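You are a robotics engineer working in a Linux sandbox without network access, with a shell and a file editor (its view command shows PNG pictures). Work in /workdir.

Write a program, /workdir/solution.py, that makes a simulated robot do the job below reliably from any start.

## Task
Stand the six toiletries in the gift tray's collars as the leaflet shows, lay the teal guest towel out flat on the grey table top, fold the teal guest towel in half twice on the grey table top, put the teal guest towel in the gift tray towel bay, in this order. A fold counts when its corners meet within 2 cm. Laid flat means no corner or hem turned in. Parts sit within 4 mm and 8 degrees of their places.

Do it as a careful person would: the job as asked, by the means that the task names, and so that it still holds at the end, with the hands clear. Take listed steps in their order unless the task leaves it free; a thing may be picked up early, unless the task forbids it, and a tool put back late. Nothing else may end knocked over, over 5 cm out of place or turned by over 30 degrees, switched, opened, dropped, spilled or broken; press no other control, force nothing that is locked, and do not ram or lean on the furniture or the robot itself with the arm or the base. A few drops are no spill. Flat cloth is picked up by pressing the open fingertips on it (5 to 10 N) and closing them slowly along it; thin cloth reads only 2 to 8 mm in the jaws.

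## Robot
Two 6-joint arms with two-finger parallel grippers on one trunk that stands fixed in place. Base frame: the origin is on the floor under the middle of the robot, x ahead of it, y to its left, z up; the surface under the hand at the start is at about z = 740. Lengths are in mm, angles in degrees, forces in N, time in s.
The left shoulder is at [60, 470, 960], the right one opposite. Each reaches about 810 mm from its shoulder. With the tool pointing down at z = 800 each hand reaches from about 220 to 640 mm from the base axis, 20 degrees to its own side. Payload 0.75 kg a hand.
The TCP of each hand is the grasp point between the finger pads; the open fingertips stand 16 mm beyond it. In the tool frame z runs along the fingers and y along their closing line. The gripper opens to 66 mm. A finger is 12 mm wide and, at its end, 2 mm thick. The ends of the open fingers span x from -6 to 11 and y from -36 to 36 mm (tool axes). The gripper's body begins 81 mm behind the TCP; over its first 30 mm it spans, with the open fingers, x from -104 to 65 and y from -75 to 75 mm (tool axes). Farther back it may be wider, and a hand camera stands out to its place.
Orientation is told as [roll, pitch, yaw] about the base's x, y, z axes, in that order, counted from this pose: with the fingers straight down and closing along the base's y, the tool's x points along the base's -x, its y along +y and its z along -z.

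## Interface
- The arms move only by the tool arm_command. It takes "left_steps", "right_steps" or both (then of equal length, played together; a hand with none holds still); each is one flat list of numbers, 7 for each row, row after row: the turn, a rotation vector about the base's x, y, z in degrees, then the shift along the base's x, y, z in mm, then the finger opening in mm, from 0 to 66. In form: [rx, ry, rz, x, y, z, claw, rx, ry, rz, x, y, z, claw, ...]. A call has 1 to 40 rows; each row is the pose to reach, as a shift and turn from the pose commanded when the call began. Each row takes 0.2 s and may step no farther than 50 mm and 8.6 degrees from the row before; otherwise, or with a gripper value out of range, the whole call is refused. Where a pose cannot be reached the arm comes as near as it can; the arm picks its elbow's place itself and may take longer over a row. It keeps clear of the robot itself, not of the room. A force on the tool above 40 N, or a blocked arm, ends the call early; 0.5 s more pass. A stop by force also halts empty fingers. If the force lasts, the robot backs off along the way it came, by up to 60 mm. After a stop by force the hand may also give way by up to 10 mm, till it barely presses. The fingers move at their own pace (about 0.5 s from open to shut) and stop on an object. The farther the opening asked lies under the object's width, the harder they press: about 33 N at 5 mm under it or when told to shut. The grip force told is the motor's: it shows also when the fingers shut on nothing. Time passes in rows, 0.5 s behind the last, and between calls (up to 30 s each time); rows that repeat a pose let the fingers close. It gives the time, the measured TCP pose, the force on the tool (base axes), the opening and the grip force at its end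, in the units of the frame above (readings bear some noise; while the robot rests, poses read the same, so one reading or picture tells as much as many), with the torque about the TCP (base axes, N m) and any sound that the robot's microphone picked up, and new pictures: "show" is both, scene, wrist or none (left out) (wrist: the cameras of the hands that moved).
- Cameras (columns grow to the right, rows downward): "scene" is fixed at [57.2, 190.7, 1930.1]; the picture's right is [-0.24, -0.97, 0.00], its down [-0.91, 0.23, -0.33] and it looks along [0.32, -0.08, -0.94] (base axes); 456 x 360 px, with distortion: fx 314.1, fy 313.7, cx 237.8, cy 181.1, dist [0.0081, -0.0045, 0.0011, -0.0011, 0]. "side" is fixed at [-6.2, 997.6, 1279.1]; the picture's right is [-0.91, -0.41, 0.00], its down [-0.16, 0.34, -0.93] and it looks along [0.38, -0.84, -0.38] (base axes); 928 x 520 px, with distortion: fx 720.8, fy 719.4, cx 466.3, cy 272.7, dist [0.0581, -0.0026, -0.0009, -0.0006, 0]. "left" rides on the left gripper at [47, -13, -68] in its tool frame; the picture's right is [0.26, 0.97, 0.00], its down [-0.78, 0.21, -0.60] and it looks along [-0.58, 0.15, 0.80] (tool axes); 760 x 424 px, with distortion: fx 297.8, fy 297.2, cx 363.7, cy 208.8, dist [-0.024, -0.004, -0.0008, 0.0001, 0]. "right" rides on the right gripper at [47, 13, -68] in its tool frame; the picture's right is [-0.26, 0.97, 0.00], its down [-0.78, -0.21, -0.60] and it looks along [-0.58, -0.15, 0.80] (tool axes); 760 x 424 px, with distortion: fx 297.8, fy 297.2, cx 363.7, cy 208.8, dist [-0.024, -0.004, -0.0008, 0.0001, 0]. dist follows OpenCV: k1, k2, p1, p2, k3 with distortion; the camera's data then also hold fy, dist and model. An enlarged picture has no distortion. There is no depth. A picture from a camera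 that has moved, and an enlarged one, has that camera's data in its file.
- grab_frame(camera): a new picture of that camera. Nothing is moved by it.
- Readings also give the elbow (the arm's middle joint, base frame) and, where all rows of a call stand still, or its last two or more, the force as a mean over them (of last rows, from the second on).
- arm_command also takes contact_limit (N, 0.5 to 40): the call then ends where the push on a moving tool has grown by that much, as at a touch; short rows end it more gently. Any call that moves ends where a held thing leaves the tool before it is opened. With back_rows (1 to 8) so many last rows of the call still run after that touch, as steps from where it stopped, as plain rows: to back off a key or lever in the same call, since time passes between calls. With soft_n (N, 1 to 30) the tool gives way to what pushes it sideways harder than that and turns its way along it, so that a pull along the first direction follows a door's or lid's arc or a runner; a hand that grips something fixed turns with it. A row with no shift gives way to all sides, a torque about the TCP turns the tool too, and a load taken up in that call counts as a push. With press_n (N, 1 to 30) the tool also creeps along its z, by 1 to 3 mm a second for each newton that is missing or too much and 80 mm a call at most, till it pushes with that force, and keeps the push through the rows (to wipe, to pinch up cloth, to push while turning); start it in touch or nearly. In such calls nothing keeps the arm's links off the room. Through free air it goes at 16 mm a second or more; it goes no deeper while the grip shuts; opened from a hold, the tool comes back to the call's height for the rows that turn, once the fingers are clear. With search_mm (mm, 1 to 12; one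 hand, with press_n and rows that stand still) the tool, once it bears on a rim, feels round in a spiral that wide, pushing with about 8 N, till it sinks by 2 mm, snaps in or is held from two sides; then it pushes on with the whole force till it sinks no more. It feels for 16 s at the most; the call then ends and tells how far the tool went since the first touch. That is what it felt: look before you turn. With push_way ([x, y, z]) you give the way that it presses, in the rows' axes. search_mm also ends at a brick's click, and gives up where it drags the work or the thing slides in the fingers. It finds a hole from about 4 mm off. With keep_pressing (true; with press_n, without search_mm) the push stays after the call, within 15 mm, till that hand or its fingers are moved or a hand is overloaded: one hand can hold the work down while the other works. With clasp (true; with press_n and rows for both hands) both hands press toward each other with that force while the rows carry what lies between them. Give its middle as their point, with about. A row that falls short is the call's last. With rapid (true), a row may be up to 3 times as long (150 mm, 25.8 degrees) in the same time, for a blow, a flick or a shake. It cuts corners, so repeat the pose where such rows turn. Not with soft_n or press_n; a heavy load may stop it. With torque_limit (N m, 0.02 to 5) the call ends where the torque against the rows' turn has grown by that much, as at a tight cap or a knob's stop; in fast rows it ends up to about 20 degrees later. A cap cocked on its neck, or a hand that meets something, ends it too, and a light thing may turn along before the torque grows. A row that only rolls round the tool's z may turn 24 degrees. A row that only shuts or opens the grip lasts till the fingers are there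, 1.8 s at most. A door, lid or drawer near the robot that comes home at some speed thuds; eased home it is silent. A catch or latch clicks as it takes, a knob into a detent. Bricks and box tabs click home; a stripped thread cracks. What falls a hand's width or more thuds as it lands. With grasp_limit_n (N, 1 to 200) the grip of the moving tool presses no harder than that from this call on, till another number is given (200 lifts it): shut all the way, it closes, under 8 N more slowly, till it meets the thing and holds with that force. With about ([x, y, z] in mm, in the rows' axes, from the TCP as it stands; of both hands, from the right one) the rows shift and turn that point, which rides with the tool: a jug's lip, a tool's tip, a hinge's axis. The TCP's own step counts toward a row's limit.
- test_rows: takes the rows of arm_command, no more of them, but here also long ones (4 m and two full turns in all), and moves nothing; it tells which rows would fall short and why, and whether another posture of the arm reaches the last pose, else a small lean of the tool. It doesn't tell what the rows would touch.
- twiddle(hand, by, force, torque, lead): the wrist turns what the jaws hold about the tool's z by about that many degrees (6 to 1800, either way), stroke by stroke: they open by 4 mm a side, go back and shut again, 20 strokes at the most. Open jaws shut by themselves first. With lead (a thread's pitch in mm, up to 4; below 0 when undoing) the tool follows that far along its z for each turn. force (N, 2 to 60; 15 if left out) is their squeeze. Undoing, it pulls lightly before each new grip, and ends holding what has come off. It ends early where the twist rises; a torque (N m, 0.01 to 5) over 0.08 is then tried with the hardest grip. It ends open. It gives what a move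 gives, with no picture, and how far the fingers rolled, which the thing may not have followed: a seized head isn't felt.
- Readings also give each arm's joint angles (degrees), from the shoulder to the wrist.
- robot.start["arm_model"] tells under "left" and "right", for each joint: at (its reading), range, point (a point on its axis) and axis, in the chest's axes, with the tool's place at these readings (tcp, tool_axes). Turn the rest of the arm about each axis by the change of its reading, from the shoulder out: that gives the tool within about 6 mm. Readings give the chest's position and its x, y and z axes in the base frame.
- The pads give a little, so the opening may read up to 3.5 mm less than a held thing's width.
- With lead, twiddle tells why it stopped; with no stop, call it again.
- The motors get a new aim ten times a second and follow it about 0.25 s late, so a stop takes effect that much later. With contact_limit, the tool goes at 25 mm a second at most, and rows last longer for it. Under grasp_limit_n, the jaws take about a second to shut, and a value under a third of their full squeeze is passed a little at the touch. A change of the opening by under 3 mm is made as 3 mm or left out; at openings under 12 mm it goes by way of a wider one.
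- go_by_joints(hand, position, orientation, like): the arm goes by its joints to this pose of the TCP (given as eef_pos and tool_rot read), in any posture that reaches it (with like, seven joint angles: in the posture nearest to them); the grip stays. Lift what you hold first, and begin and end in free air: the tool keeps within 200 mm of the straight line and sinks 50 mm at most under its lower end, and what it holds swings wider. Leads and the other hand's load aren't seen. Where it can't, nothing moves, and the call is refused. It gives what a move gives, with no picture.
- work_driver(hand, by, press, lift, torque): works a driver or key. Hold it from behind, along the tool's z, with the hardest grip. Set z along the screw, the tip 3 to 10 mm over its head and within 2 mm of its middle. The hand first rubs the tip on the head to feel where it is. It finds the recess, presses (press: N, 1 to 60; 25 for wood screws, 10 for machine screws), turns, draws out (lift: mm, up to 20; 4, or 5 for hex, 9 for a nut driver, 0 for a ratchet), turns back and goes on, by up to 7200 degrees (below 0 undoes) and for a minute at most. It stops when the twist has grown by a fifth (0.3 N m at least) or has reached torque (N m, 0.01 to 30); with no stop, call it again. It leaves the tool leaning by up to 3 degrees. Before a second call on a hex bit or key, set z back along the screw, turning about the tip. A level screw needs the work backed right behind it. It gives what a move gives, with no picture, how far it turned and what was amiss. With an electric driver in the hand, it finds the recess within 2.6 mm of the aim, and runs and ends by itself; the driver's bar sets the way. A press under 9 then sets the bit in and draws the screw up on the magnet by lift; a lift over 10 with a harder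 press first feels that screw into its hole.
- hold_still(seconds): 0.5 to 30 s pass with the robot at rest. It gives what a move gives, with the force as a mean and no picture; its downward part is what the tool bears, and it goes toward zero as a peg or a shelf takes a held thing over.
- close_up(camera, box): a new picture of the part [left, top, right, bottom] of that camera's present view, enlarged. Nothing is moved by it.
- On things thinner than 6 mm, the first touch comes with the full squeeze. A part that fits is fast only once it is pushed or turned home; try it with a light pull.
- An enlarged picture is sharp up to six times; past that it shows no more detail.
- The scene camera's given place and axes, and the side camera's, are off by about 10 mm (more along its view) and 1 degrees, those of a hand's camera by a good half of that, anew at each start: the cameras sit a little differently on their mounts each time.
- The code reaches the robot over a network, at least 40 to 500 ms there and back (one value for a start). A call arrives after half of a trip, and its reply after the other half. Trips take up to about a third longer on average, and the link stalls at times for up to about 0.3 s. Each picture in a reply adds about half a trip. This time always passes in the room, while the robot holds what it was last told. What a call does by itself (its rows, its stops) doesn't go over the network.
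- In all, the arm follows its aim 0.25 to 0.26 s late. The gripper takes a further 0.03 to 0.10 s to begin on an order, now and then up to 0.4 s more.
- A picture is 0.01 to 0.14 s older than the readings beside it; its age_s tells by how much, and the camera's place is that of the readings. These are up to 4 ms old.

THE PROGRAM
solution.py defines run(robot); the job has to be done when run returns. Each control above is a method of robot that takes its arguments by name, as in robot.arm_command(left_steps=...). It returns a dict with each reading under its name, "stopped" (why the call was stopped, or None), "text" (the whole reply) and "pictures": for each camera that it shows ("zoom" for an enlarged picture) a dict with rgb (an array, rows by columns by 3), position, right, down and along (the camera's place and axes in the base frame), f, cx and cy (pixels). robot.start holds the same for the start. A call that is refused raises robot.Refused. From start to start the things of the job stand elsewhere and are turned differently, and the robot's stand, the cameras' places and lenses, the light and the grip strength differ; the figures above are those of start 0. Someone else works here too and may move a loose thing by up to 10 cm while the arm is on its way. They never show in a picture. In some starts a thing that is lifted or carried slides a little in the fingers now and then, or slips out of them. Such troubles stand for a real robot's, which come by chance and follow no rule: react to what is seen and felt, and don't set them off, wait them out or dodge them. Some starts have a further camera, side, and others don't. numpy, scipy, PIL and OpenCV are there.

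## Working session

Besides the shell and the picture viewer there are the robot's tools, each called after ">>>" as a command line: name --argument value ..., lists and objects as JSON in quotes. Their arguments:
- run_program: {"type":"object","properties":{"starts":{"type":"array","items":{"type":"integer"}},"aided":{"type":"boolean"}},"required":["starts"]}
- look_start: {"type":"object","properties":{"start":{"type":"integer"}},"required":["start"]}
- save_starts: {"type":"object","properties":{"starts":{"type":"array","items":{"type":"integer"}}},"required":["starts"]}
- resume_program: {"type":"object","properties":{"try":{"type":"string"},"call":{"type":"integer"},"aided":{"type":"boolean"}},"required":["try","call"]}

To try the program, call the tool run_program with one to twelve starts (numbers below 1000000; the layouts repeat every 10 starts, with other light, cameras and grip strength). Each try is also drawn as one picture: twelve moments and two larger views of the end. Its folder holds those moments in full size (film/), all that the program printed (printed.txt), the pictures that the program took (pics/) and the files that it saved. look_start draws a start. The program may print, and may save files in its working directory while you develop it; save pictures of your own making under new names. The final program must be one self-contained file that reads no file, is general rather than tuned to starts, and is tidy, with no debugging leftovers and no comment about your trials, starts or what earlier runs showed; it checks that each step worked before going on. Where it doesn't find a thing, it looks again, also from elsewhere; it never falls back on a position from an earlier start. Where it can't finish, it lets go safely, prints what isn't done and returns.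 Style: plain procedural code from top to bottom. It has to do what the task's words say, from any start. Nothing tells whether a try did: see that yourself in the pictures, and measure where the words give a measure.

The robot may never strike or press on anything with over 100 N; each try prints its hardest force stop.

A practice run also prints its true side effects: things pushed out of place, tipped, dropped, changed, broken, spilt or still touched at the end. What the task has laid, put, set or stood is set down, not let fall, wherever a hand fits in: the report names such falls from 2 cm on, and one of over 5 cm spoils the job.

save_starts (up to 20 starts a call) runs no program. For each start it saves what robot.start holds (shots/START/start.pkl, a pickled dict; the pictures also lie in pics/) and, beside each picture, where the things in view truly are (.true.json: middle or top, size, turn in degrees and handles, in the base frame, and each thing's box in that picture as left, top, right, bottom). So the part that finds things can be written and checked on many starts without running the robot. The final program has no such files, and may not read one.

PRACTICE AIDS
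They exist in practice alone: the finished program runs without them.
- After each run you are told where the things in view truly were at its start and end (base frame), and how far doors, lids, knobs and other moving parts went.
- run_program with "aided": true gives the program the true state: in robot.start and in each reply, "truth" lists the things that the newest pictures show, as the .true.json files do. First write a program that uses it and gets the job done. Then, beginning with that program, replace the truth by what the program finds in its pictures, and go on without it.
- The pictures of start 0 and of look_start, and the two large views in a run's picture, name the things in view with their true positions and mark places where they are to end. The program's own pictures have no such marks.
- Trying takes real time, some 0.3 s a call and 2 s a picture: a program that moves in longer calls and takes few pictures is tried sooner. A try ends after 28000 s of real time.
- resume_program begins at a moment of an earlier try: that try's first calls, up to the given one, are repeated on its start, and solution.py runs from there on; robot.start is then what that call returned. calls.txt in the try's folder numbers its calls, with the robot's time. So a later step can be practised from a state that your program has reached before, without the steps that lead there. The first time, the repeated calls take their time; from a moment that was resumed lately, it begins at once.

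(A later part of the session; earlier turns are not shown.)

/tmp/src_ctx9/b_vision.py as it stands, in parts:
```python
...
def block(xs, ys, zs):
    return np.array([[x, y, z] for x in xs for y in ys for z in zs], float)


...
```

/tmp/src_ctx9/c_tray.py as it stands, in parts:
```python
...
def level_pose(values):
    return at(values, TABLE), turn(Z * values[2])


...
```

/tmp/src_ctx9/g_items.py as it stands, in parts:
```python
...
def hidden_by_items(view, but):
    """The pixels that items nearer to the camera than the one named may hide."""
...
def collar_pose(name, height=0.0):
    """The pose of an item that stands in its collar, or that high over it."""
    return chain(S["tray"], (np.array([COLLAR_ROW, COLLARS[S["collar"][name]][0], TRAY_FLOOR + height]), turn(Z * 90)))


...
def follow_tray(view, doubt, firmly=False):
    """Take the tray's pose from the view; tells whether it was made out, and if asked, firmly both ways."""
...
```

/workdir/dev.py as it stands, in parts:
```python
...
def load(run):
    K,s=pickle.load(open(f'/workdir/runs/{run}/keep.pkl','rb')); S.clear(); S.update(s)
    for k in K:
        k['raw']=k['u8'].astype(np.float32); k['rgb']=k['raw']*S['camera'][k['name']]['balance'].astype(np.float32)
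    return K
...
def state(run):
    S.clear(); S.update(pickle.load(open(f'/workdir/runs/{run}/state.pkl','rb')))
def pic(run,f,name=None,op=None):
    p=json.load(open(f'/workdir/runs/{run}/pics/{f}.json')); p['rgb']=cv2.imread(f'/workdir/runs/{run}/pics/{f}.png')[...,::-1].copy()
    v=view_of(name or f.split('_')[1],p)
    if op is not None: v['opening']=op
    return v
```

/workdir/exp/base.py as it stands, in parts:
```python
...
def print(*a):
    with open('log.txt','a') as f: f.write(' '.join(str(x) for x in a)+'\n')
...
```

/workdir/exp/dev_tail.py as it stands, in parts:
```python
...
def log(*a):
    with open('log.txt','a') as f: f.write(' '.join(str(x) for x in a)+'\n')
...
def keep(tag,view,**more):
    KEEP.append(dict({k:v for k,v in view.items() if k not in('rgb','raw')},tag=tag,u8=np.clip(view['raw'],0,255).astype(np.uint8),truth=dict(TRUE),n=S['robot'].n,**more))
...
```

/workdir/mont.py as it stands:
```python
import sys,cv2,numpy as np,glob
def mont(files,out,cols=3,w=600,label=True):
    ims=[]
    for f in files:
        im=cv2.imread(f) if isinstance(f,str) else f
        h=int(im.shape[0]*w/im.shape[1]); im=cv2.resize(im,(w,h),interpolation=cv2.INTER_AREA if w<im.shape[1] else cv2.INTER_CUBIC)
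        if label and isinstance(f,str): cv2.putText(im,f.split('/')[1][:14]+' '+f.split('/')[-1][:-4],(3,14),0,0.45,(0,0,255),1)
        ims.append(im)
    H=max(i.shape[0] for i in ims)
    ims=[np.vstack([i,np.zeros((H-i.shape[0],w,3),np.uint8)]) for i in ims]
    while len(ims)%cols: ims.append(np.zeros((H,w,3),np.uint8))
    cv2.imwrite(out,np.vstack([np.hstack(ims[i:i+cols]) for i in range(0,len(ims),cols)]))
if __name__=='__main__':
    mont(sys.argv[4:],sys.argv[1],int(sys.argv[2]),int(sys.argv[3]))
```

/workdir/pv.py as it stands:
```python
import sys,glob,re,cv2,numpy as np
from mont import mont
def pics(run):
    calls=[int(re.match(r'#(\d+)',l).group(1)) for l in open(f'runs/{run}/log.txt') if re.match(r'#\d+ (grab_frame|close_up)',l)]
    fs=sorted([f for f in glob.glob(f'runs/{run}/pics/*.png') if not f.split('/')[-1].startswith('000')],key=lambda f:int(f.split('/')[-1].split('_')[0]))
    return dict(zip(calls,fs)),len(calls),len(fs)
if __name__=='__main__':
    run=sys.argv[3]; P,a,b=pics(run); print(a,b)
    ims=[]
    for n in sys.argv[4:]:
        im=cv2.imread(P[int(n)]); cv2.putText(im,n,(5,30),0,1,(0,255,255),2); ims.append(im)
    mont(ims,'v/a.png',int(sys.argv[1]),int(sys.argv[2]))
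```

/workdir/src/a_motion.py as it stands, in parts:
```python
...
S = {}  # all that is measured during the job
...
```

View /workdir/runs/052_start14/film.png

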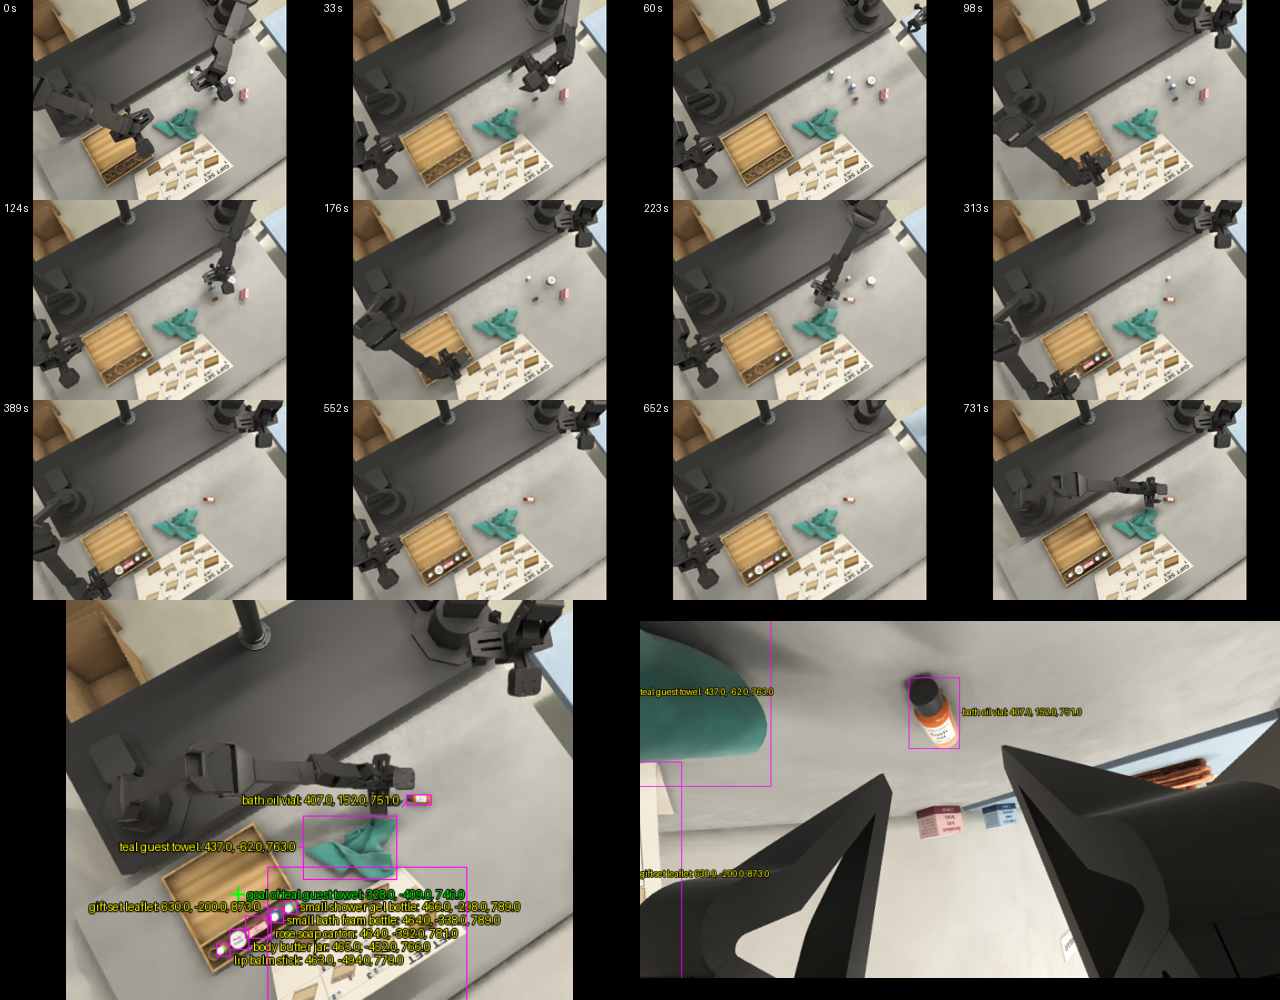

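```bash
cd /workdir; sed -n 55,61p runs/052_start14/log.txt; sed -n 133,160p runs/052_start14/log.txt | cut -c1-200;  tail -22 runs/052_start14/log.txt | cut -c1-160 | head -12; python3 pv.py 3 640 052_start14 95 144 188 233 270 259
```

```text
leaflet (array([ 641.4, -208.4,  740. ]), -92.0) [ 630. -200.  873.  -92.    0.]
shower gel [241.9 133.4 783.2] 1 True [235. 135. 783.   0.   0.]
bath foam [360.4 187.4 783. ] -3 True [358. 194. 783. -62.   0.]
soap [504.7 315.1 759.6] 36 False [485. 323. 775. -39.   0.]
body butter [391.9 306.8 760.3] -3 True [384. 310. 760.  85.   0.]
lip balm [309.1 197.6 773.1] 2 True [307. 203. 773. -31.   0.]
bath oil [425.7 168.7 772. ] 7 True [424. 175. 772. 145.   0.]
===== soap
#120 t=186 real=269 move<travel<park r n=6 [ 296.6 -486.8 1043.1] F=[-0.9  0.8 -4.9] o=43.6 g=0.1    
#121 t=192 real=275 move<travel<approach l n=28 [487.3 327.5 823.8] F=[-7.9  3.7  2.9] o=52.4 g=0.0    
#122 close_up left look<examine<approach<pick<pack
#123 t=200 real=282 move<travel<approach l n=30 [501.6 304.  822.1] F=[20.1 -9.4 -3.3] o=52.4 g=0.2    
#124 close_up left look<examine<approach<pick<pack
#125 grab_frame left look<examine<approach<pick<pack
#126 t=203 real=288 move<travel<approach l n=8 [480.2 331.1 832.4] F=[ 9.  -3.4 -3. ] o=49.6 g=0.0    
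#127 close_up left look<examine<approach<pick<pack
#128 t=205 real=291 move<settle<pick<pack l n=1 [478.6 329.4 827.5] F=[ 1.6 -0.5  4.4] o=49.6 g=0.1    
#129 t=206 real=293 move<pick<pack l n=4 [493.8 317.  783. ] F=[-7.6  2.4  4. ] o=49.6 g=0.1    
#130 close_up left look<pick<pack
#131 t=209 real=297 set_claws<pick<pack l n=7 [496.  315.2 783.1] F=[-5.7  2.1  1.6] o=23.2 g=32.5    
#132 grab_frame left look<pick<pack
#133 t=211 real=300 move<pick<pack l n=2 [493.6 314.6 814.2] F=[-1.   0.4 -7.2] o=23.2 g=32.6    
#134 t=214 real=305 move<travel<carry l n=12 [332.   15.8 819.5] F=[-4.6 10.7  0.7] o=23.2 g=33.1    
#135 grab_frame left look<set_down<pack
#136 t=217 real=310 move<set_down<pack l n=2 [331.5  11.  812.5] F=[-5.1  7.5  2. ] o=23.2 g=32.9    
#137 t=218 real=312 move<set_down<pack l n=3 [329.8  12.1 802.1] F=[ 1.9 -1.4  3.6] o=23.2 g=32.2    
#138 t=219 real=313 move<set_down<pack l n=2 [329.8  12.3 795.3] F=[ 3.  -1.2  3.5] o=23.2 g=32.8    
#139 t=220 real=315 move<set_down<pack l n=2 [329.1  11.2 786.5] F=[-4.6  9.1  2.2] o=23.2 g=33.2    
#140 t=221 real=316 move<set_down<pack l n=2 [328.8   9.7 782.1] F=[-2.   0.8  8.1] o=23.2 g=33.3    
#141 t=223 real=318 set_claws<let_go<set_down<pack l n=4 [329.5  11.6 777.3] F=[-0.1 -1.2  2.7] o=40.0 g=0.0    
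#142 t=225 real=320 move<let_go<set_down l n=3 [319.9  25.  826.7] F=[ 5.9 -9.7 -3.8] o=40.0 g=0.1    
#143 t=227 real=322 move<travel<overview l n=10 [ 260.   324.7 1079.8] F=[-1.9 -0.1 -5.2] o=40.0 g=0.1    
#144 grab_frame left look<overview<pack
#145 t=233 real=328 move<travel<approach r n=21 [332.1  -8.  813.7] F=[ -7.7 -11.1   2. ] o=50.4 g=0.0    
#146 close_up right look<examine<approach<pick<pack
#408 grab_frame left look<examine<approach<pick<pack
#409 t=715 real=1093 move<travel<overview l n=17 [ 259.3  336.1 1088.1] F=[-5.1  4.3 -6.1] o=48.6 g=0.0    
#410 grab_frame left look<overview<search_item<pack
#411 t=717 real=1096 move<travel<park l n=5 [ 292.6  489.7 1040.6] F=[ 1.5 -1.1  3.7] o=48.6 g=0.2    
#412 t=719 real=1098 move<travel<overview r n=5 [ 253.6 -330.  1062.3] F=[-4.7 -4.9 -5.4] o=33.6 g=0.1    
#413 grab_frame right look<overview<search_item<pack
#414 t=721 real=1101 move<travel<park r n=5 [ 294.9 -491.7 1039.7] F=[1.8 0.  3.8] o=33.6 g=0.0    
#415 t=724 real=1104 move<travel<overview l n=9 [ 260.2  152.1 1067.7] F=[-3.7  8.7 -6. ] o=48.6 g=0.1    
#416 grab_frame left look<overview<search_item<pack
#417 t=726 real=1107 move<travel<overview l n=5 [ 254.   329.8 1074.2] F=[ 5.2 -5.2  3.5] o=48.6 g=0.1    
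#418 grab_frame left look<overview<pack
#419 t=731 real=1112 move<travel<approach r n=17 [380.6 109.2 806.5] F=[ -4.2 -11.7   4. ] o=48.6 g=0.0    
190 190
```

View /workdir/v/a.png

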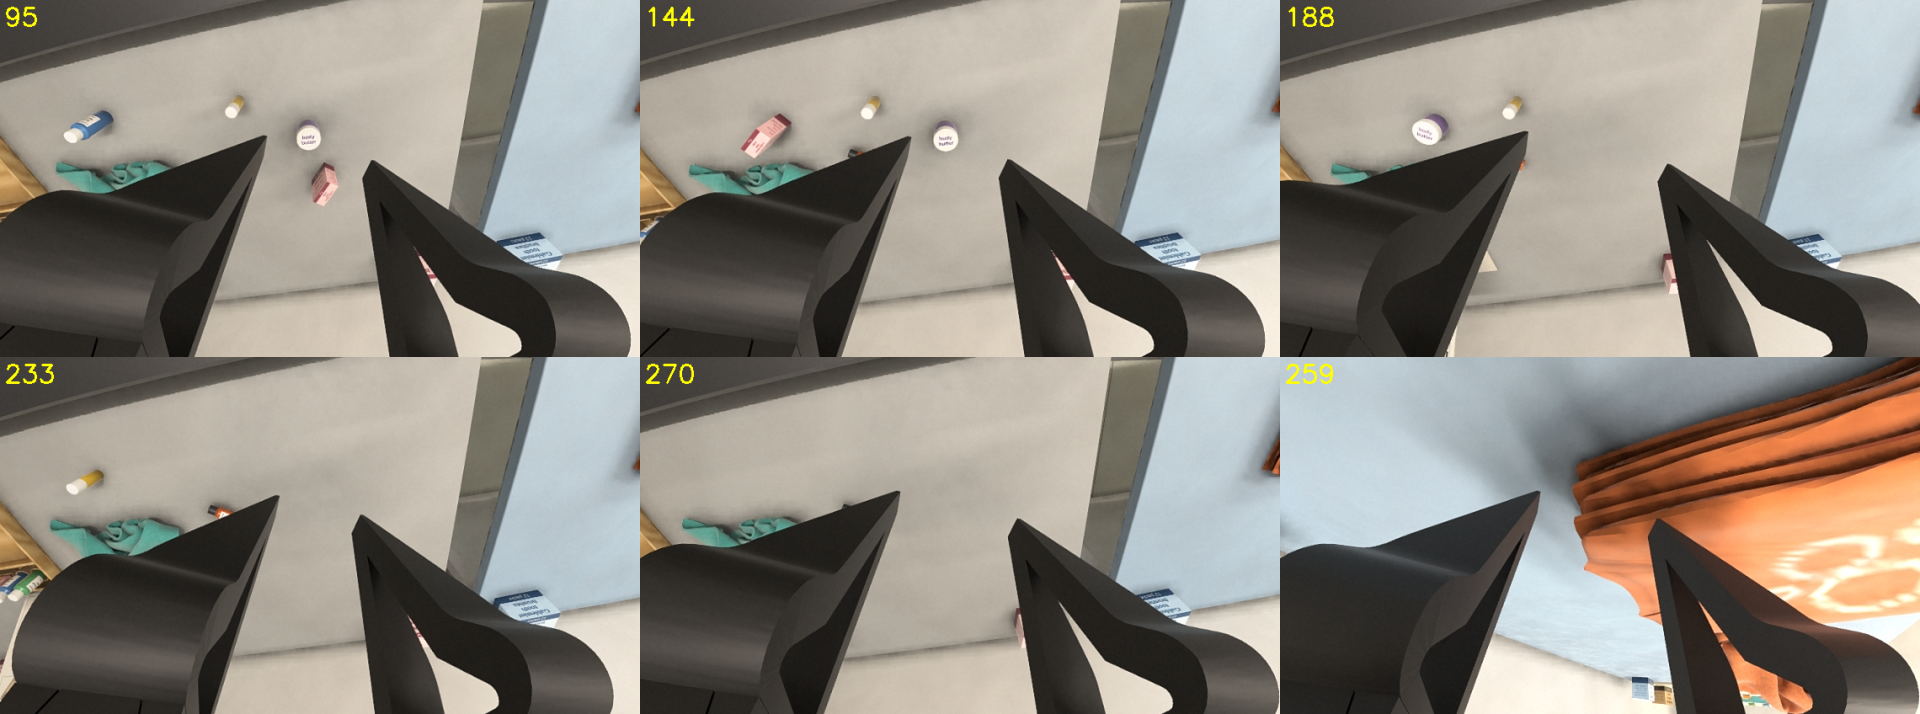

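```bash
cd /workdir; cat > t49.py <<'EOF'
exec(open('dev.py').read())
import faulthandler,resource; faulthandler.enable()
state('052_start14')
S['arm']['left']['offsets']=np.array([-0.3,-0.1,0,1.6,-0.6,-0.5]); S['arm']['right']['offsets']=np.array([1.3,0.2,-0.2,-2.6,-1.9,0.6])
S['camera']['right']['error']=np.array([-.5,-.4,-.1])
S['tray']=level_pose([368.7,-308.5,0])
S['packed']=['shower gel','bath foam','soap','body butter']
S['item']={n:collar_pose(n) for n in S['packed']}
S['item']['lip balm']=(np.array([489,-411,800.]),np.eye(3))
S['item']['bath oil']=(np.array([400,200,740.]),np.eye(3))
v=pic('052_start15','332_right',op=16.7)
t=time.time(); print(follow_tray(v,8,True),time.time()-t,resource.getrusage(0).ru_maxrss/1e3)
for p in block(np.arange(200,600,50),np.arange(-900,950,50),(740,)):
    S['item']['bath oil']=(p,np.eye(3)); t=time.time(); hidden_by_items(v,None)
    if time.time()-t>0.3: print(p,time.time()-t)
print(resource.getrusage(0).ru_maxrss/1e3)
EOF
python3 t49.py; grep -n "bath oil" runs/052_start15/log.txt | head -3
```

```text
False 0.23318028450012207 125.836
125.836
54:COLLAR {'shower gel': 'shower gel', 'bath foam': 'bath foam', 'soap': 'soap', 'body butter': 'body butter', 'lip balm': 'lip balm', 'bath oil': 'bath oil'} 50
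61:bath oil [388.7 397.8 771.9] -9 True [ 388.  397.  772. -114.    0.]
```

```bash
cd /workdir; cat > an3.py <<'EOF'
import re,glob,sys,numpy as np
np.set_printoptions(suppress=True,linewidth=200,precision=0)
def nums(s): return np.array([float(x) for x in re.findall(r'-?\d+\.?\d*',s)])
for f in sorted(glob.glob(f'runs/{sys.argv[1]}*/log.txt')):
    L=open(f).read().splitlines()
    for i,l in enumerate(L):
        if l.startswith('===== fold 1'):
            R0=[x for x in L[:i] if x.startswith('RES0')][-1]; C0=np.array(eval(R0[R0.index('[['):]))
            seg=[]
            for x in L[i+1:]:
                if x.startswith('=====') or x.startswith('NUDGE'): break
                seg.append(x)
            b=[x for x in seg if 'bites' in x]; la=[x for x in seg if 'landed' in x]; r=[x for x in seg if x.startswith('RES1')]
            if not(b and la and r): continue
            bn=nums(b[0]); la=la[0]; H=eval(la[la.index('[('):la.index(')]')+2]); C=np.array(eval(la[la.index(')]')+2:])); rn=nums(r[0][4:])
            for k,(top,bot) in enumerate(((3,0),(2,1))):
                print(f[9:16],'LR'[k],'bite',bn[2*k:2*k+2],'o',bn[4+k],H[k][1],'hand-bot',np.array(H[k][0])-C[bot],'top-hand',C[top]-H[k][0],'landed',(C[top]-C[bot])[:2],'final',rn[3+2*k:5+2*k],'rel',rn[3+2*k:5+2*k]-(C[top]-C[bot])[:2],'botmoved',(C[bot]-C0[bot])[:2],'allow',rn[0])
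EOF
python3 an3.py 052
```

```text
start10 L bite [-25.  -1.] o 3.5 3.4 hand-bot [ 28. -31.  23.] top-hand [15. 21.  0.] landed [ 43 -10] final [-18.   0.] rel [-61.  10.] botmoved [29 11] allow 4.0
start10 R bite [-25.   6.] o 4.3 4.2 hand-bot [27. 27. 26.] top-hand [ 12. -13.  13.] landed [39 14] final [-6.  4.] rel [-45. -10.] botmoved [17  3] allow 4.0
start11 L bite [-25.   0.] o 3.8 3.4 hand-bot [ 24. -32.  21.] top-hand [ 7. 18. 15.] landed [ 31 -14] final [13. -5.] rel [-18.   9.] botmoved [21  6] allow 10.0
start11 R bite [-25.   7.] o 4.8 4.6 hand-bot [36. 28. 25.] top-hand [ 10. -21.  -7.] landed [46  7] final [13.  3.] rel [-33.  -4.] botmoved [12 -3] allow 10.0
start12 L bite [-26.  -1.] o 5.7 2.5 hand-bot [ 29. -25.  22.] top-hand [-4. 21. -6.] landed [25 -4] final [20. -5.] rel [-5. -1.] botmoved [15 -5] allow 4.0
start12 R bite [-27.   9.] o 5.1 5.0 hand-bot [39. 33. 27.] top-hand [ -8. -19.  14.] landed [31 14] final [2. 7.] rel [-29.  -7.] botmoved [27 -3] allow 4.0
start12 L bite [-26.  -0.] o 2.5 2.5 hand-bot [ 35. -32.  23.] top-hand [-1. 26. 11.] landed [34 -6] final [14. -9.] rel [-20.  -3.] botmoved [19  1] allow 10.0
start12 R bite [-28.   8.] o 3.3 3.1 hand-bot [44. 32. 19.] top-hand [ -4. -16.  17.] landed [40 16] final [29. -5.] rel [-11. -21.] botmoved [14  2] allow 10.0
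start13 L bite [-26.   1.] o 2.8 2.3 hand-bot [ 39. -37.  22.] top-hand [-6. 26. 19.] landed [ 33 -11] final [6. 4.] rel [-27.  15.] botmoved [16  5] allow 4.0
start13 R bite [-27.   8.] o 2.5 2.3 hand-bot [39. 19. 24.] top-hand [ 0. -3. 21.] landed [39 16] final [-10.  15.] rel [-49.  -1.] botmoved [-4  6] allow 4.0
start16 L bite [-27.   2.] o 3.8 3.2 hand-bot [ 33. -31.  23.] top-hand [-8. 22.  4.] landed [25 -9] final [12.  0.] rel [-13.   9.] botmoved [18  5] allow 4.0
start16 R bite [-14.  18.] o 4.2 3.8 hand-bot [26. 40. 25.] top-hand [ 4. -9.  3.] landed [30 31] final [-1. 11.] rel [-31. -20.] botmoved [0 2] allow 4.0
start16 L bite [-27.   0.] o 3.8 0.0 hand-bot [ 28. -31.  21.] top-hand [175. -29. -17.] landed [203 -60] final [199. -56.] rel [-4.  4.] botmoved [37 -4] allow 4.0
start16 R bite [-15.  17.] o 3.2 2.9 hand-bot [30. 37. 26.] top-hand [ 1. -9. 10.] landed [31 28] final [13. 22.] rel [-18.  -6.] botmoved [17 -3] allow 4.0
start17 L bite [-27.   0.] o 5.5 5.0 hand-bot [ 40. -31.  23.] top-hand [ 2. 20.  4.] landed [ 42 -11] final [15. -6.] rel [-27.   5.] botmoved [21  0] allow 10.0
start17 R bite [-24.   8.] o 5.7 4.8 hand-bot [38. 28. 25.] top-hand [ -4. -13.  15.] landed [34 15] final [7. 8.] rel [-27.  -7.] botmoved [27 -2] allow 10.0
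start17 L bite [-24.  -1.] o 8.6 4.8 hand-bot [ 30. -51.  22.] top-hand [11. 18.  4.] landed [ 41 -33] final [  1. -21.] rel [-40.  12.] botmoved [21  7] allow 10.0
start17 R bite [-25.   6.] o 5.5 4.6 hand-bot [38. 26. 25.] top-hand [-4. -7. 16.] landed [34 19] final [15.  1.] rel [-19. -18.] botmoved [17 -2] allow 10.0
start18 L bite [-27.  -0.] o 2.7 2.4 hand-bot [ 40. -35.  22.] top-hand [-2. 21. 11.] landed [ 38 -14] final [15. -4.] rel [-23.  10.] botmoved [15  1] allow 10.0
start18 R bite [-25.   8.] o 5.9 3.5 hand-bot [46. 27. 25.] top-hand [  2. -18.   1.] landed [48  9] final [2. 0.] rel [-46.  -9.] botmoved [14 -6] allow 10.0
start22 L bite [-24.  -1.] o 3.8 2.5 hand-bot [ 32. -31.  23.] top-hand [-5. 27. -2.] landed [27 -4] final [18. -5.] rel [-9. -1.] botmoved [11  0] allow 10.0
start22 R bite [-24.  12.] o 4.5 2.5 hand-bot [38. 36. 26.] top-hand [ -4. -27.  12.] landed [34  9] final [18.  1.] rel [-16.  -8.] botmoved [7 1] allow 10.0
start22 L bite [-25.  -0.] o 4.8 4.5 hand-bot [ 23. -33.  19.] top-hand [ 1. 19. -3.] landed [ 24 -14] final [  2. -18.] rel [-22.  -4.] botmoved [18  9] allow 4.0
start22 R bite [-26.   5.] o 4.0 4.0 hand-bot [41. 25. 23.] top-hand [  2. -20.  10.] landed [43  5] final [ 7. -1.] rel [-36.  -6.] botmoved [-3 -3] allow 4.0
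start24 L bite [-27.  -0.] o 4.0 3.6 hand-bot [ 34. -52.  19.] top-hand [ 0. 22.  7.] landed [ 34 -30] final [-17. -27.] rel [-51.   3.] botmoved [20 10] allow 4.0
start24 R bite [-28.   3.] o 4.8 3.2 hand-bot [46. 25. 22.] top-hand [ -7. -14.  17.] landed [39 11] final [19.  2.] rel [-20.  -9.] botmoved [10 -2] allow 4.0
start24 L bite [-27.   0.] o 3.2 2.8 hand-bot [ 44. -39.  22.] top-hand [ 5. 21. -2.] landed [ 49 -18] final [13. -4.] rel [-36.  14.] botmoved [20  4] allow 10.0
start24 R bite [-26.   4.] o 3.6 2.8 hand-bot [50. 20. 21.] top-hand [ -6. -14.  19.] landed [44  6] final [16.  1.] rel [-28.  -5.] botmoved [13  4] allow 10.0
start24 L bite [-28.  -0.] o 7.2 4.0 hand-bot [ 47. -30.  22.] top-hand [-7. 20. 21.] landed [ 40 -10] final [ 4. -5.] rel [-36.   5.] botmoved [9 3] allow 10.0
start24 R bite [-26.   6.] o 3.2 3.2 hand-bot [52. 27. 23.] top-hand [ -5. -15.  12.] landed [47 12] final [-5.  2.] rel [-52. -10.] botmoved [ 14 -10] allow 10.0
start29 L bite [-26.   0.] o 5.3 5.0 hand-bot [ 38. -32.  18.] top-hand [-2. 20.  6.] landed [ 36 -12] final [ 5. -7.] rel [-31.   5.] botmoved [23  1] allow 10.0
start29 R bite [-25.   6.] o 6.4 2.5 hand-bot [46. 27. 25.] top-hand [-5.  3. 13.] landed [41 30] final [9. 4.] rel [-32. -26.] botmoved [10  1] allow 10.0
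```

```bash
cd /workdir; cat sv3.py; python3 sv3.py 6 330 052_start10,052_start12,052_start13,052_start24 'f1(hi)?$' 0 24; grep -h "SHOW" runs/052_start1[0-3]/log.txt | grep -v "top 7[7-9]\|top 8" | cut -c1-200 | tail -20
```

```text
import sys,re; exec(open('dev.py').read())
ims=[]
for run in sys.argv[3].split(','):
    K,s=pickle.load(open(f'runs/{run}/keep.pkl','rb')); S.update(s)
    for k in K:
        if k.get('shot') and re.search(sys.argv[4],k['tag']):
            im=np.ascontiguousarray(k['u8'][...,::-1]); t=k['truth']['teal guest towel']
            g=im[tint(k['u8'].astype(np.float32),TEAL,2.0)>0.05]; im=np.clip(im*(150/np.percentile(g[:,1],70)),0,255).astype(np.uint8)
            cv2.putText(im,f"{run[-1]} {k['tag']} {k['name']} {k['n']}",(5,28),0,.9,(0,255,255),2); ims.append(im)
mont(ims[int(sys.argv[5]):int(sys.argv[6])],'v/a.png',int(sys.argv[1]),int(sys.argv[2])); print(len(ims))
28
SHOW  [[504, 319, 748], [324, 163, 743], [497, -141, 756], [316, 42, 743]] open 0.57 top 768.0 hems [(236, 17), (266, 9)]
SHOW  [[517, 260, 743], [222, 258, 743], [209, -73, 748], [500, -96, 753]] open 0.96 top 761.0 hems [(298, 4), (358, 11), (298, 4), (328, 10)]
SHOW  [[521, 269, 743], [290, 263, 743], [261, -66, 743], [508, -85, 750]] open 0.92 top 768.0 hems [(358, 4), (265, 4)]
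SHOW  [[521, 271, 743], [224, 279, 743], [218, -79, 748], [508, -84, 749]] open 1.0 top 749.0 hems [(296, 3), (357, 5), (299, 3), (354, 8)]
SHOW  [[212, 288, 752], [197, 299, 743], [130, -33, 733], [157, -45, 753]] open 0.54 top 762.0 hems [(117, 2), (352, 12), (153, 2), (118, 14), (185, 10)]
SHOW  [[212, 288, 752], [197, 299, 743], [130, -33, 733], [157, -45, 753]] open 0.54 top 762.0 hems [(117, 2), (352, 12), (154, 2), (150, 8)]
SHOW  [[510, 264, 743], [216, 260, 745], [198, -56, 746], [488, -91, 743]] open 0.96 top 767.0 hems [(295, 3), (358, 13), (299, 5), (314, 17)]
SHOW  [[516, 280, 743], [284, 273, 743], [233, -79, 743], [516, -73, 743]] open 0.93 top 764.0 hems [(286, 6), (354, 5), (266, 4), (355, 6)]
SHOW  [[465, 313, 743], [180, 268, 743], [231, -76, 743], [521, -38, 745]] open 0.99 top 750.0 hems [(297, 3), (360, 10), (293, 7), (350, 6)]
SHOW  [[516, 278, 743], [219, 281, 743], [225, -76, 743], [508, -77, 744]] open 1.0 top 749.0 hems [(286, 4), (356, 3), (298, 4), (358, 8)]
SHOW  [[527, 271, 743], [233, 279, 743], [239, -79, 743], [520, -74, 750]] open 0.98 top 750.0 hems [(282, 5), (349, 3), (291, 7), (360, 8)]
SHOW  [[232, 241, 750], [228, 237, 743], [270, -119, 743], [259, -109, 748]] open 0.51 top 764.0 hems [(138, 3), (359, 2), (147, 5), (361, 11)]
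SHOW  [[232, 241, 750], [228, 237, 743], [270, -119, 743], [259, -109, 748]] open 0.51 top 764.0 hems [(140, 4), (358, 2), (146, 3), (362, 11)]
SHOW  [[500, 330, 764], [282, 168, 743], [481, -114, 747], [385, -3, 756]] open 0.57 top 769.0 hems [(357, 8), (277, 5), (349, 16)]
SHOW  [[496, 327, 743], [358, 159, 743], [500, -122, 754], [393, 68, 743]] open 0.51 top 763.0 hems [(207, 7), (444, 10), (233, 7), (164, 6)]
SHOW  [[428, 210, 743], [216, 156, 744], [235, -59, 743], [519, -54, 746]] open 0.76 top 766.0 hems [(282, 2), (270, 5), (298, 10), (277, 4)]
SHOW  [[500, 326, 751], [372, 130, 743], [510, -119, 757], [371, 50, 743]] open 0.51 top 762.0 hems [(221, 4), (439, 19), (214, 10), (179, 14)]
SHOW  [[303, 198, 743], [480, 319, 743], [362, 11, 750], [486, -8, 749]] open 0.54 top 767.0 hems [(132, 4), (198, 11)]
SHOW  [[487, 331, 761], [399, 142, 743], [505, -117, 747], [297, 42, 743]] open 0.51 top 761.0 hems [(439, 17), (192, 8), (168, 19), (264, 12)]
SHOW  [[234, 276, 745], [527, 254, 743], [504, -96, 743], [257, -30, 747]] open 0.97 top 760.0 hems [(258, 8), (355, 4), (292, 6), (280, 4)]
```

View /workdir/v/a.png

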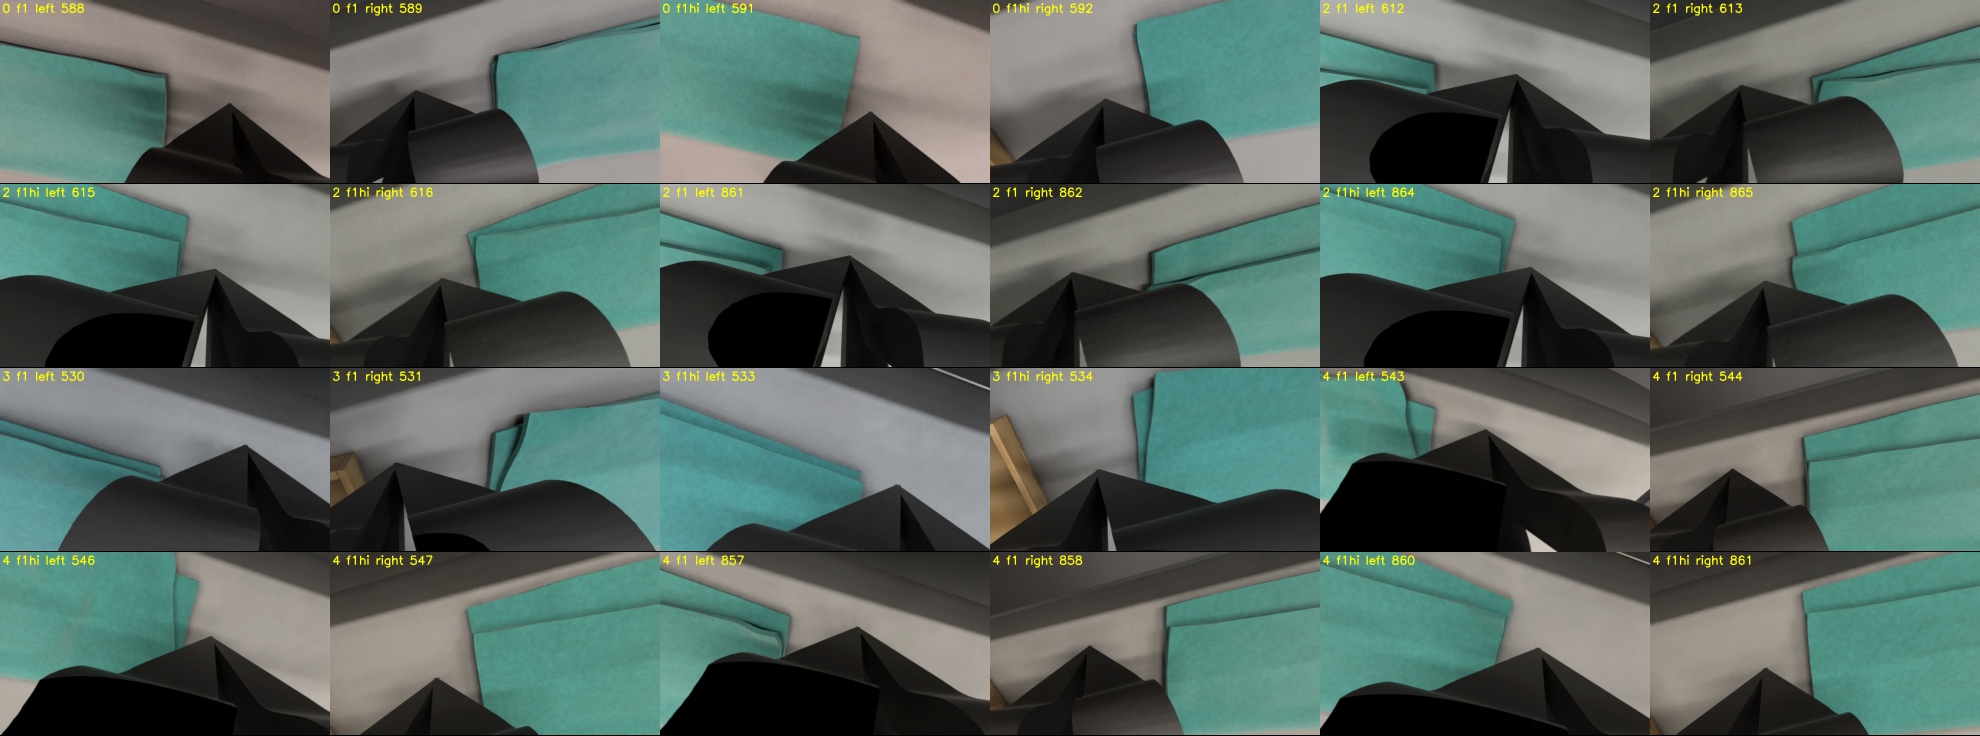

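```bash
cd /workdir; cat > an4.py <<'EOF'
import re,glob,sys,pickle,numpy as np
np.set_printoptions(suppress=True,linewidth=200,precision=0)
for f in sorted(glob.glob(f'runs/052*/log.txt')):
    try: K,s=pickle.load(open(f.replace('log.txt','keep.pkl'),'rb'))
    except Exception: continue
    L=open(f).read().splitlines(); n=0
    for i,l in enumerate(L):
        m=re.match(r'#(\d+)',l)
        if m: n=int(m.group(1))
        if 'landed' in l:
            H=eval(l[l.index('[('):l.index(')]')+2]); C=np.array(eval(l[l.index(')]')+2:]))
            if len(H)!=2: continue
            k=[k for k in K if k.get('shot') and k['n']>n][0]; C2=np.array(k['truth']['teal guest towel']['own_corners'])[k['order']]
            print(f[9:16],n,'botL',C2[0]-C[0],'botR',C2[1]-C[1],'topR',C2[2]-C[2],'topL',C2[3]-C[3], 'z',C2[:,2]-740)
EOF
python3 an4.py; grep -A22 "===== fold 1" runs/052_start10/log.txt | cut -c1-230 | head -30
```

```text
start10 584 botL [1. 0. 0.] botR [ 0.  0. -1.] topR [-45. -10. -36.] topL [-60.  10. -14.] z [ 3.  3.  7. 12.]
start11 426 botL [0. 0. 0.] botR [0. 0. 0.] topR [-33.  -4.  -3.] topL [-18.   9. -31.] z [ 5.  5. 20. 10.]
start12 608 botL [0. 1. 0.] botR [0. 0. 0.] topR [-29.  -7. -35.] topL [ -5.   0. -10.] z [3. 3. 9. 9.]
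start12 857 botL [1. 0. 0.] botR [-1.  0.  0.] topR [-12. -21. -31.] topL [-19.  -3. -25.] z [ 3.  8. 13. 12.]
start13 526 botL [0. 1. 0.] botR [-1.  2.  0.] topR [-50.   1. -39.] topL [-27.  16. -34.] z [ 3.  3.  9. 10.]
start16 445 botL [0. 1. 1.] botR [0. 0. 1.] topR [-31. -20. -11.] topL [-13.  10. -18.] z [ 4.  5. 21. 12.]
start16 835 botL [0. 0. 0.] botR [0. 0. 0.] topR [-18.  -6. -30.] topL [-4.  4.  1.] z [4. 3. 9. 9.]
start17 550 botL [0. 0. 0.] botR [0. 0. 0.] topR [-27.  -7. -34.] topL [-27.   5. -12.] z [ 3.  3.  9. 18.]
start17 841 botL [0. 0. 0.] botR [1. 0. 0.] topR [-18. -18. -35.] topL [-40.  12. -10.] z [ 3.  3.  9. 19.]
start18 538 botL [0. 0. 0.] botR [0. 0. 0.] topR [-46.  -9. -13.] topL [-23.  10. -22.] z [ 3.  3. 16. 14.]
start22 484 botL [0. 0. 0.] botR [0. 0. 0.] topR [-16.  -8. -30.] topL [ -9.  -1. -13.] z [ 3.  3. 11. 11.]
start22 758 botL [0. 0. 0.] botR [0. 0. 0.] topR [-36.  -6. -22.] topL [-22.  -4.  -3.] z [ 5.  3. 14. 18.]
start24 539 botL [0. 1. 0.] botR [0. 0. 0.] topR [-20.  -9. -32.] topL [-51.   4. -18.] z [ 5.  3. 10. 13.]
start24 853 botL [-1.  0.  0.] botR [0. 0. 0.] topR [-28.  -5. -36.] topL [-37.  14.  -4.] z [ 3.  5.  9. 19.]
start24 1052 botL [0. 0. 0.] botR [0. 1. 0.] topR [-52.  -9. -21.] topL [-36.   5. -37.] z [ 3.  3. 17.  9.]
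start29 556 botL [-1.  1.  0.] botR [1. 2. 0.] topR [-31. -24. -32.] topL [-32.   6. -15.] z [ 8.  3.  9. 17.]
===== fold 1
   hold [('l', [504.0, 250.0], -90, 0), ('r', [501.0, -55.0], 90, 25)]
#569 t=962 real=2176 move<travel<touch_cloth l n=16 [502.7 263.2 807.5] F=[-10.9   3.4   1.1] o=66.0 g=0.0    
#570 t=966 real=2180 move<travel<touch_cloth r n=16 [497.  -67.9 809.5] F=[-13.4  -8.4   1.8] o=66.0 g=0.0    
#571 grab_frame left look<look_<sight_vertex<sight_vertex_<touch_cloth
   sight left [511.8 250.  740. ] -> [511.7 250.3 740. ] true [512. 279. 744.]
#572 grab_frame right look<look_<sight_vertex<sight_vertex_<touch_cloth
   sight right [509.3 -55.2 740. ] -> [507.8 -55.2 740. ] true [513. -77. 744.]
#573 t=968 real=2183 move<together<come_down<touch_cloth l n=4 [502.3 251.1 763.3] F=[ 1.1 -0.5  3.7] o=40.0 g=0.1 r n=4 [498.5 -56.1 760. ] F=[-2.9 -3.7  3.2] o=40.0 g=0.1    
#574 t=969 real=2185 move<together<come_down<touch_cloth l n=3 [504.1 249.1 747.8] F=[-7.9  2.7  2.8] o=40.0 g=0.1 r n=3 [500.8 -54.6 747. ] F=[-2.2 -2.3  4.2] o=40.0 g=0.0    
#575 t=971 real=2189 press<come_down<touch_cloth<pinch l n=5 [506.9 247.9 743.2] F=[-9.7  4.6 12.8] o=40.3 g=0.7 r n=5 [502.  -52.6 745.5] F=[-8.3 -7.6  8.8] o=40.0 g=0.6 {'press_n': 7, 'push_way': [0, 0, -1]}   
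#576 grab_frame left look<look_<sight_vertex<sight_vertex_<touch_cloth
   sight left [511.7 250.3 740. ] -> [512.3 249.2 740. ] true [514. 277. 744.]
#577 grab_frame right look<look_<sight_vertex<sight_vertex_<touch_cloth
   sight right [507.8 -55.2 740. ] -> [506.7 -58.1 740. ] true [513. -75. 744.]
#578 t=984 real=2230 press<gather<gather_<pinch l n=10 [509.2 242.2 743.8] F=[-3.3 -0.2 10.2] o=6.9 g=25.1 r n=10 [503.4 -47.4 745.7] F=[-3.6 -3.   9. ] o=4.3 g=11.2 {'press_n': 7, 'push_way': [0, 0, -1]}   
#579 t=985 real=2234 set_claws<gather<gather_<pinch l n=2 [509.  241.9 743.7] F=[-4.2 -0.7  9.4] o=3.5 g=14.2 r n=2 [503.4 -47.4 745.7] F=[-3.8 -3.2  9.5] o=4.3 g=11.0    
   GATHER pinch 40.0 7 True [('l', 3.5), ('r', 4.3)]
   bites [array([-25.4,  -1.2]), array([-24.7,   5.8])] [3.5, 4.3] PINCH 2 (40, 1) True fold_over
#580 t=988 real=2244 move<together<fold_over<fold_once l n=14 [311.9 240.9 799.8] F=[ 8.1 -6.8 -3.5] o=3.4 g=14.1 r n=14 [304.3 -57.7 787.3] F=[3.8 7.3 0.3] o=4.2 g=10.6    
#581 grab_frame left look<look_<sight_vertex<sight_vertex_<fold_over
   sight left [230.4 239.9 740. ] -> [241.6 249.9 740. ] true [247. 277. 743.]
#582 grab_frame right look<look_<sight_vertex<sight_vertex_<fold_over
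```

```bash
cd /workdir; grep -l resumed runs/*/log.txt | while read f; do echo $f $(head -1 $f) $(stat -c %y $(dirname $f) | cut -c12-16); done | tail -20; for f in runs/05[12]*/log.txt; do echo $f $(grep -m1 -B3 RES0 $f | grep -o "MARK  [0-9]*") $(grep -m1 -B8 RES0 $f | grep -o "real=[0-9]*" | tail -1) $(grep -m1 RES0 $f | cut -c1-120); done; grep -h "GATHER spread_hem" runs/052*/log.txt | sort | cut -c1-100
```

```text
runs/029_start8/log.txt resumed /workdir/runs/022_start8/state_399.pkl 07:03
runs/030_start8/log.txt resumed /workdir/runs/022_start8/state_399.pkl 07:12
runs/031_start8/log.txt resumed /workdir/runs/030_start8/state_422.pkl 07:19
runs/032_start8/log.txt resumed /workdir/runs/030_start8/state_422.pkl 07:22
runs/033_start8/log.txt resumed /workdir/runs/030_start8/state_422.pkl 07:25
runs/034_start8/log.txt resumed /workdir/runs/030_start8/state_422.pkl 07:29
runs/035_start8/log.txt resumed /workdir/runs/029_start8/state_420.pkl 07:33
runs/036_start8/log.txt resumed /workdir/runs/022_start8/state_399.pkl 07:49
runs/037_start8/log.txt resumed /workdir/runs/036_start8/state_509.pkl 08:05
runs/038_start8/log.txt resumed /workdir/runs/036_start8/state_509.pkl 08:09
runs/039_start8/log.txt resumed /workdir/runs/036_start8/state_509.pkl 08:11
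runs/040_start8/log.txt resumed /workdir/runs/036_start8/state_509.pkl 08:13
runs/041_start8/log.txt resumed /workdir/runs/036_start8/state_509.pkl 08:17
runs/042_start8/log.txt resumed /workdir/runs/036_start8/state_509.pkl 08:19
runs/043_start8/log.txt resumed /workdir/runs/036_start8/state_509.pkl 08:22
runs/044_start8/log.txt resumed /workdir/runs/041_start8/state_533.pkl 08:27
runs/045_start8/log.txt resumed /workdir/runs/041_start8/state_533.pkl 08:29
runs/046_start8/log.txt resumed /workdir/runs/041_start8/state_533.pkl 08:33
runs/047_start8/log.txt resumed /workdir/runs/041_start8/state_533.pkl 08:35
runs/050_start8/log.txt resumed /workdir/runs/048_start8/state_284.pkl 11:11
runs/051_start0/log.txt MARK 626 real=2287 RES0 290 1698 1.0 [[239, 280, 743], [228, -77, 743], [519, -86, 748], [534, 268, 743]]
runs/051_start1/log.txt MARK 419 real=1175 RES0 100 566 1.0 [[240, 316, 743], [236, -42, 745], [529, -40, 746], [535, 316, 743]]
runs/051_start2/log.txt
runs/051_start3/log.txt MARK 658 real=2337 RES0 342 1734 0.99 [[223, 279, 743], [221, -66, 743], [510, -72, 743], [519, 285, 743]]
runs/051_start4/log.txt MARK 561 real=2134 RES0 256 1567 1.0 [[197, 280, 745], [197, -77, 746], [488, -73, 746], [492, 281, 745]]
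runs/051_start5/log.txt MARK 444 real=1117 RES0 99 500 0.99 [[212, 266, 747], [210, -91, 744], [498, -89, 744], [504, 262, 746]]
runs/051_start6/log.txt MARK 775 real=3070 RES0 453 2459 0.99 [[285, 295, 747], [283, -61, 748], [578, -62, 745], [581, 293, 743]]
runs/051_start7/log.txt MARK 462 real=1345 RES0 101 598 1.0 [[243, 285, 746], [229, -71, 743], [522, -86, 745], [535, 268, 748]]
runs/051_start8/log.txt MARK 609 real=2168 RES0 307 1622 0.99 [[236, 281, 743], [221, -65, 743], [510, -81, 743], [531, 277, 743]]
runs/051_start9/log.txt MARK 839 real=3206 RES0 496 2585 1.0 [[239, 278, 744], [229, -70, 746], [521, -83, 746], [533, 273, 743]]
runs/052_start10/log.txt MARK 564 real=2160 RES0 232 1446 1.0 [[216, 267, 743], [221, -81, 744], [513, -77, 744], [512, 279, 744]]
runs/052_start11/log.txt MARK 404 real=1199 RES0 77 494 0.99 [[237, 315, 745], [218, -32, 745], [508, -51, 743], [530, 304, 744]]
runs/052_start12/log.txt MARK 588 real=2177 RES0 268 1505 1.0 [[225, 279, 743], [217, -80, 743], [510, -86, 747], [519, 268, 745]]
runs/052_start13/log.txt MARK 482 real=1520 RES0 153 849 1.0 [[219, 281, 743], [225, -76, 743], [508, -77, 744], [516, 278, 743]]
runs/052_start14/log.txt
runs/052_start15/log.txt
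runs/052_start16/log.txt MARK 424 real=1410 RES0 123 751 0.99 [[281, 291, 743], [281, -61, 743], [574, -64, 743], [575, 294, 743]]
runs/052_start17/log.txt MARK 530 real=2202 RES0 243 1551 1.0 [[236, 279, 743], [230, -76, 743], [523, -86, 743], [533, 270, 745]]
runs/052_start18/log.txt MARK 518 real=2073 RES0 229 1506 0.99 [[226, 289, 743], [216, -58, 743], [511, -72, 743], [519, 280, 748]]
runs/052_start22/log.txt MARK 463 real=1637 RES0 143 916 0.99 [[236, 277, 743], [222, -81, 743], [508, -91, 745], [530, 261, 746]]
runs/052_start24/log.txt MARK 518 real=1689 RES0 151 961 0.98 [[197, 249, 744], [198, -94, 743], [486, -96, 754], [492, 259, 743]]
runs/052_start29/log.txt MARK 535 real=1942 RES0 188 1152 1.0 [[233, 279, 747], [228, -78, 743], [521, -85, 747], [529, 270, 745]]
   GATHER spread_hem 22.0 3.0 False [('l', 41.9)]
   GATHER spread_hem 22.0 3.0 False [('l', 42.1)]
   GATHER spread_hem 22.0 3.0 False [('l', 42.3)]
   GATHER spread_hem 22.0 3.0 False [('r', 41.7)]
   GATHER spread_hem 22.0 3.0 True [('l', 4.4)]
   GATHER spread_hem 22.0 3.0 True [('r', 1.1)]
   GATHER spread_hem 22.0 3.0 True [('r', 3.1)]
   GATHER spread_hem 22.0 3.0 True [('r', 3.8)]
   GATHER spread_hem 22.0 7.0 False [('l', 41.6)]
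   GATHER spread_hem 22.0 7.0 False [('l', 42.4), ('r', 42.4)]
   GATHER spread_hem 22.0 7.0 False [('l', 42.4)]
   GATHER spread_hem 22.0 7.0 True [('l', 1.7)]
   GATHER spread_hem 22.0 7.0 True [('l', 2.7)]
   GATHER spread_hem 22.0 7.0 True [('l', 8.0)]
   GATHER spread_hem 22.0 7.0 True [('r', 4.8)]
   GATHER spread_hem 22.0 7.0 True [('r', 5.1)]
   GATHER spread_hem 30.0 3.0 True [('l', 4.2)]
   GATHER spread_hem 30.0 3.0 True [('l', 6.0)]
   GATHER spread_hem 30.0 3.0 True [('l', 6.2)]
   GATHER spread_hem 30.0 3.0 True [('l', 6.5), ('r', 6.8)]
   GATHER spread_hem 30.0 3.0 True [('l', 6.7), ('r', 6.1)]
   GATHER spread_hem 30.0 3.0 True [('l', 7.0), ('r', 7.3)]
   GATHER spread_hem 30.0 3.0 True [('l', 7.2), ('r', 4.4)]
   GATHER spread_hem 30.0 3.0 True [('l', 7.6), ('r', 4.0)]
   GATHER spread_hem 30.0 3.0 True [('r', 3.6)]
   GATHER spread_hem 30.0 3.0 True [('r', 4.1)]
   GATHER spread_hem 30.0 7.0 True [('l', 3.5), ('r', 3.0)]
   GATHER spread_hem 30.0 7.0 True [('l', 4.3)]
   GATHER spread_hem 30.0 7.0 True [('l', 4.4)]
   GATHER spread_hem 30.0 7.0 True [('l', 4.6), ('r', 3.7)]
   GATHER spread_hem 30.0 7.0 True [('l', 6.2), ('r', 5.9)]
   GATHER spread_hem 30.0 7.0 True [('l', 7.2)]
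   GATHER spread_hem 30.0 7.0 True [('r', 4.8)]
```

```bash
cd /workdir; python3 - <<'EOF'
import pickle,numpy as np,cv2
from mont import mont
K,s=pickle.load(open('runs/052_start12/keep.pkl','rb'))
ims=[np.ascontiguousarray(k['u8'][...,::-1]) for k in K if k['tag'].startswith('hang')][:4]
K,s=pickle.load(open('runs/052_start13/keep.pkl','rb'))
ims+=[np.ascontiguousarray(k['u8'][...,::-1]) for k in K if k['tag'] in('f2','f3')][:2]
mont(ims,'v/a.png',2,1000)
EOF
```

```text
(no output)
```

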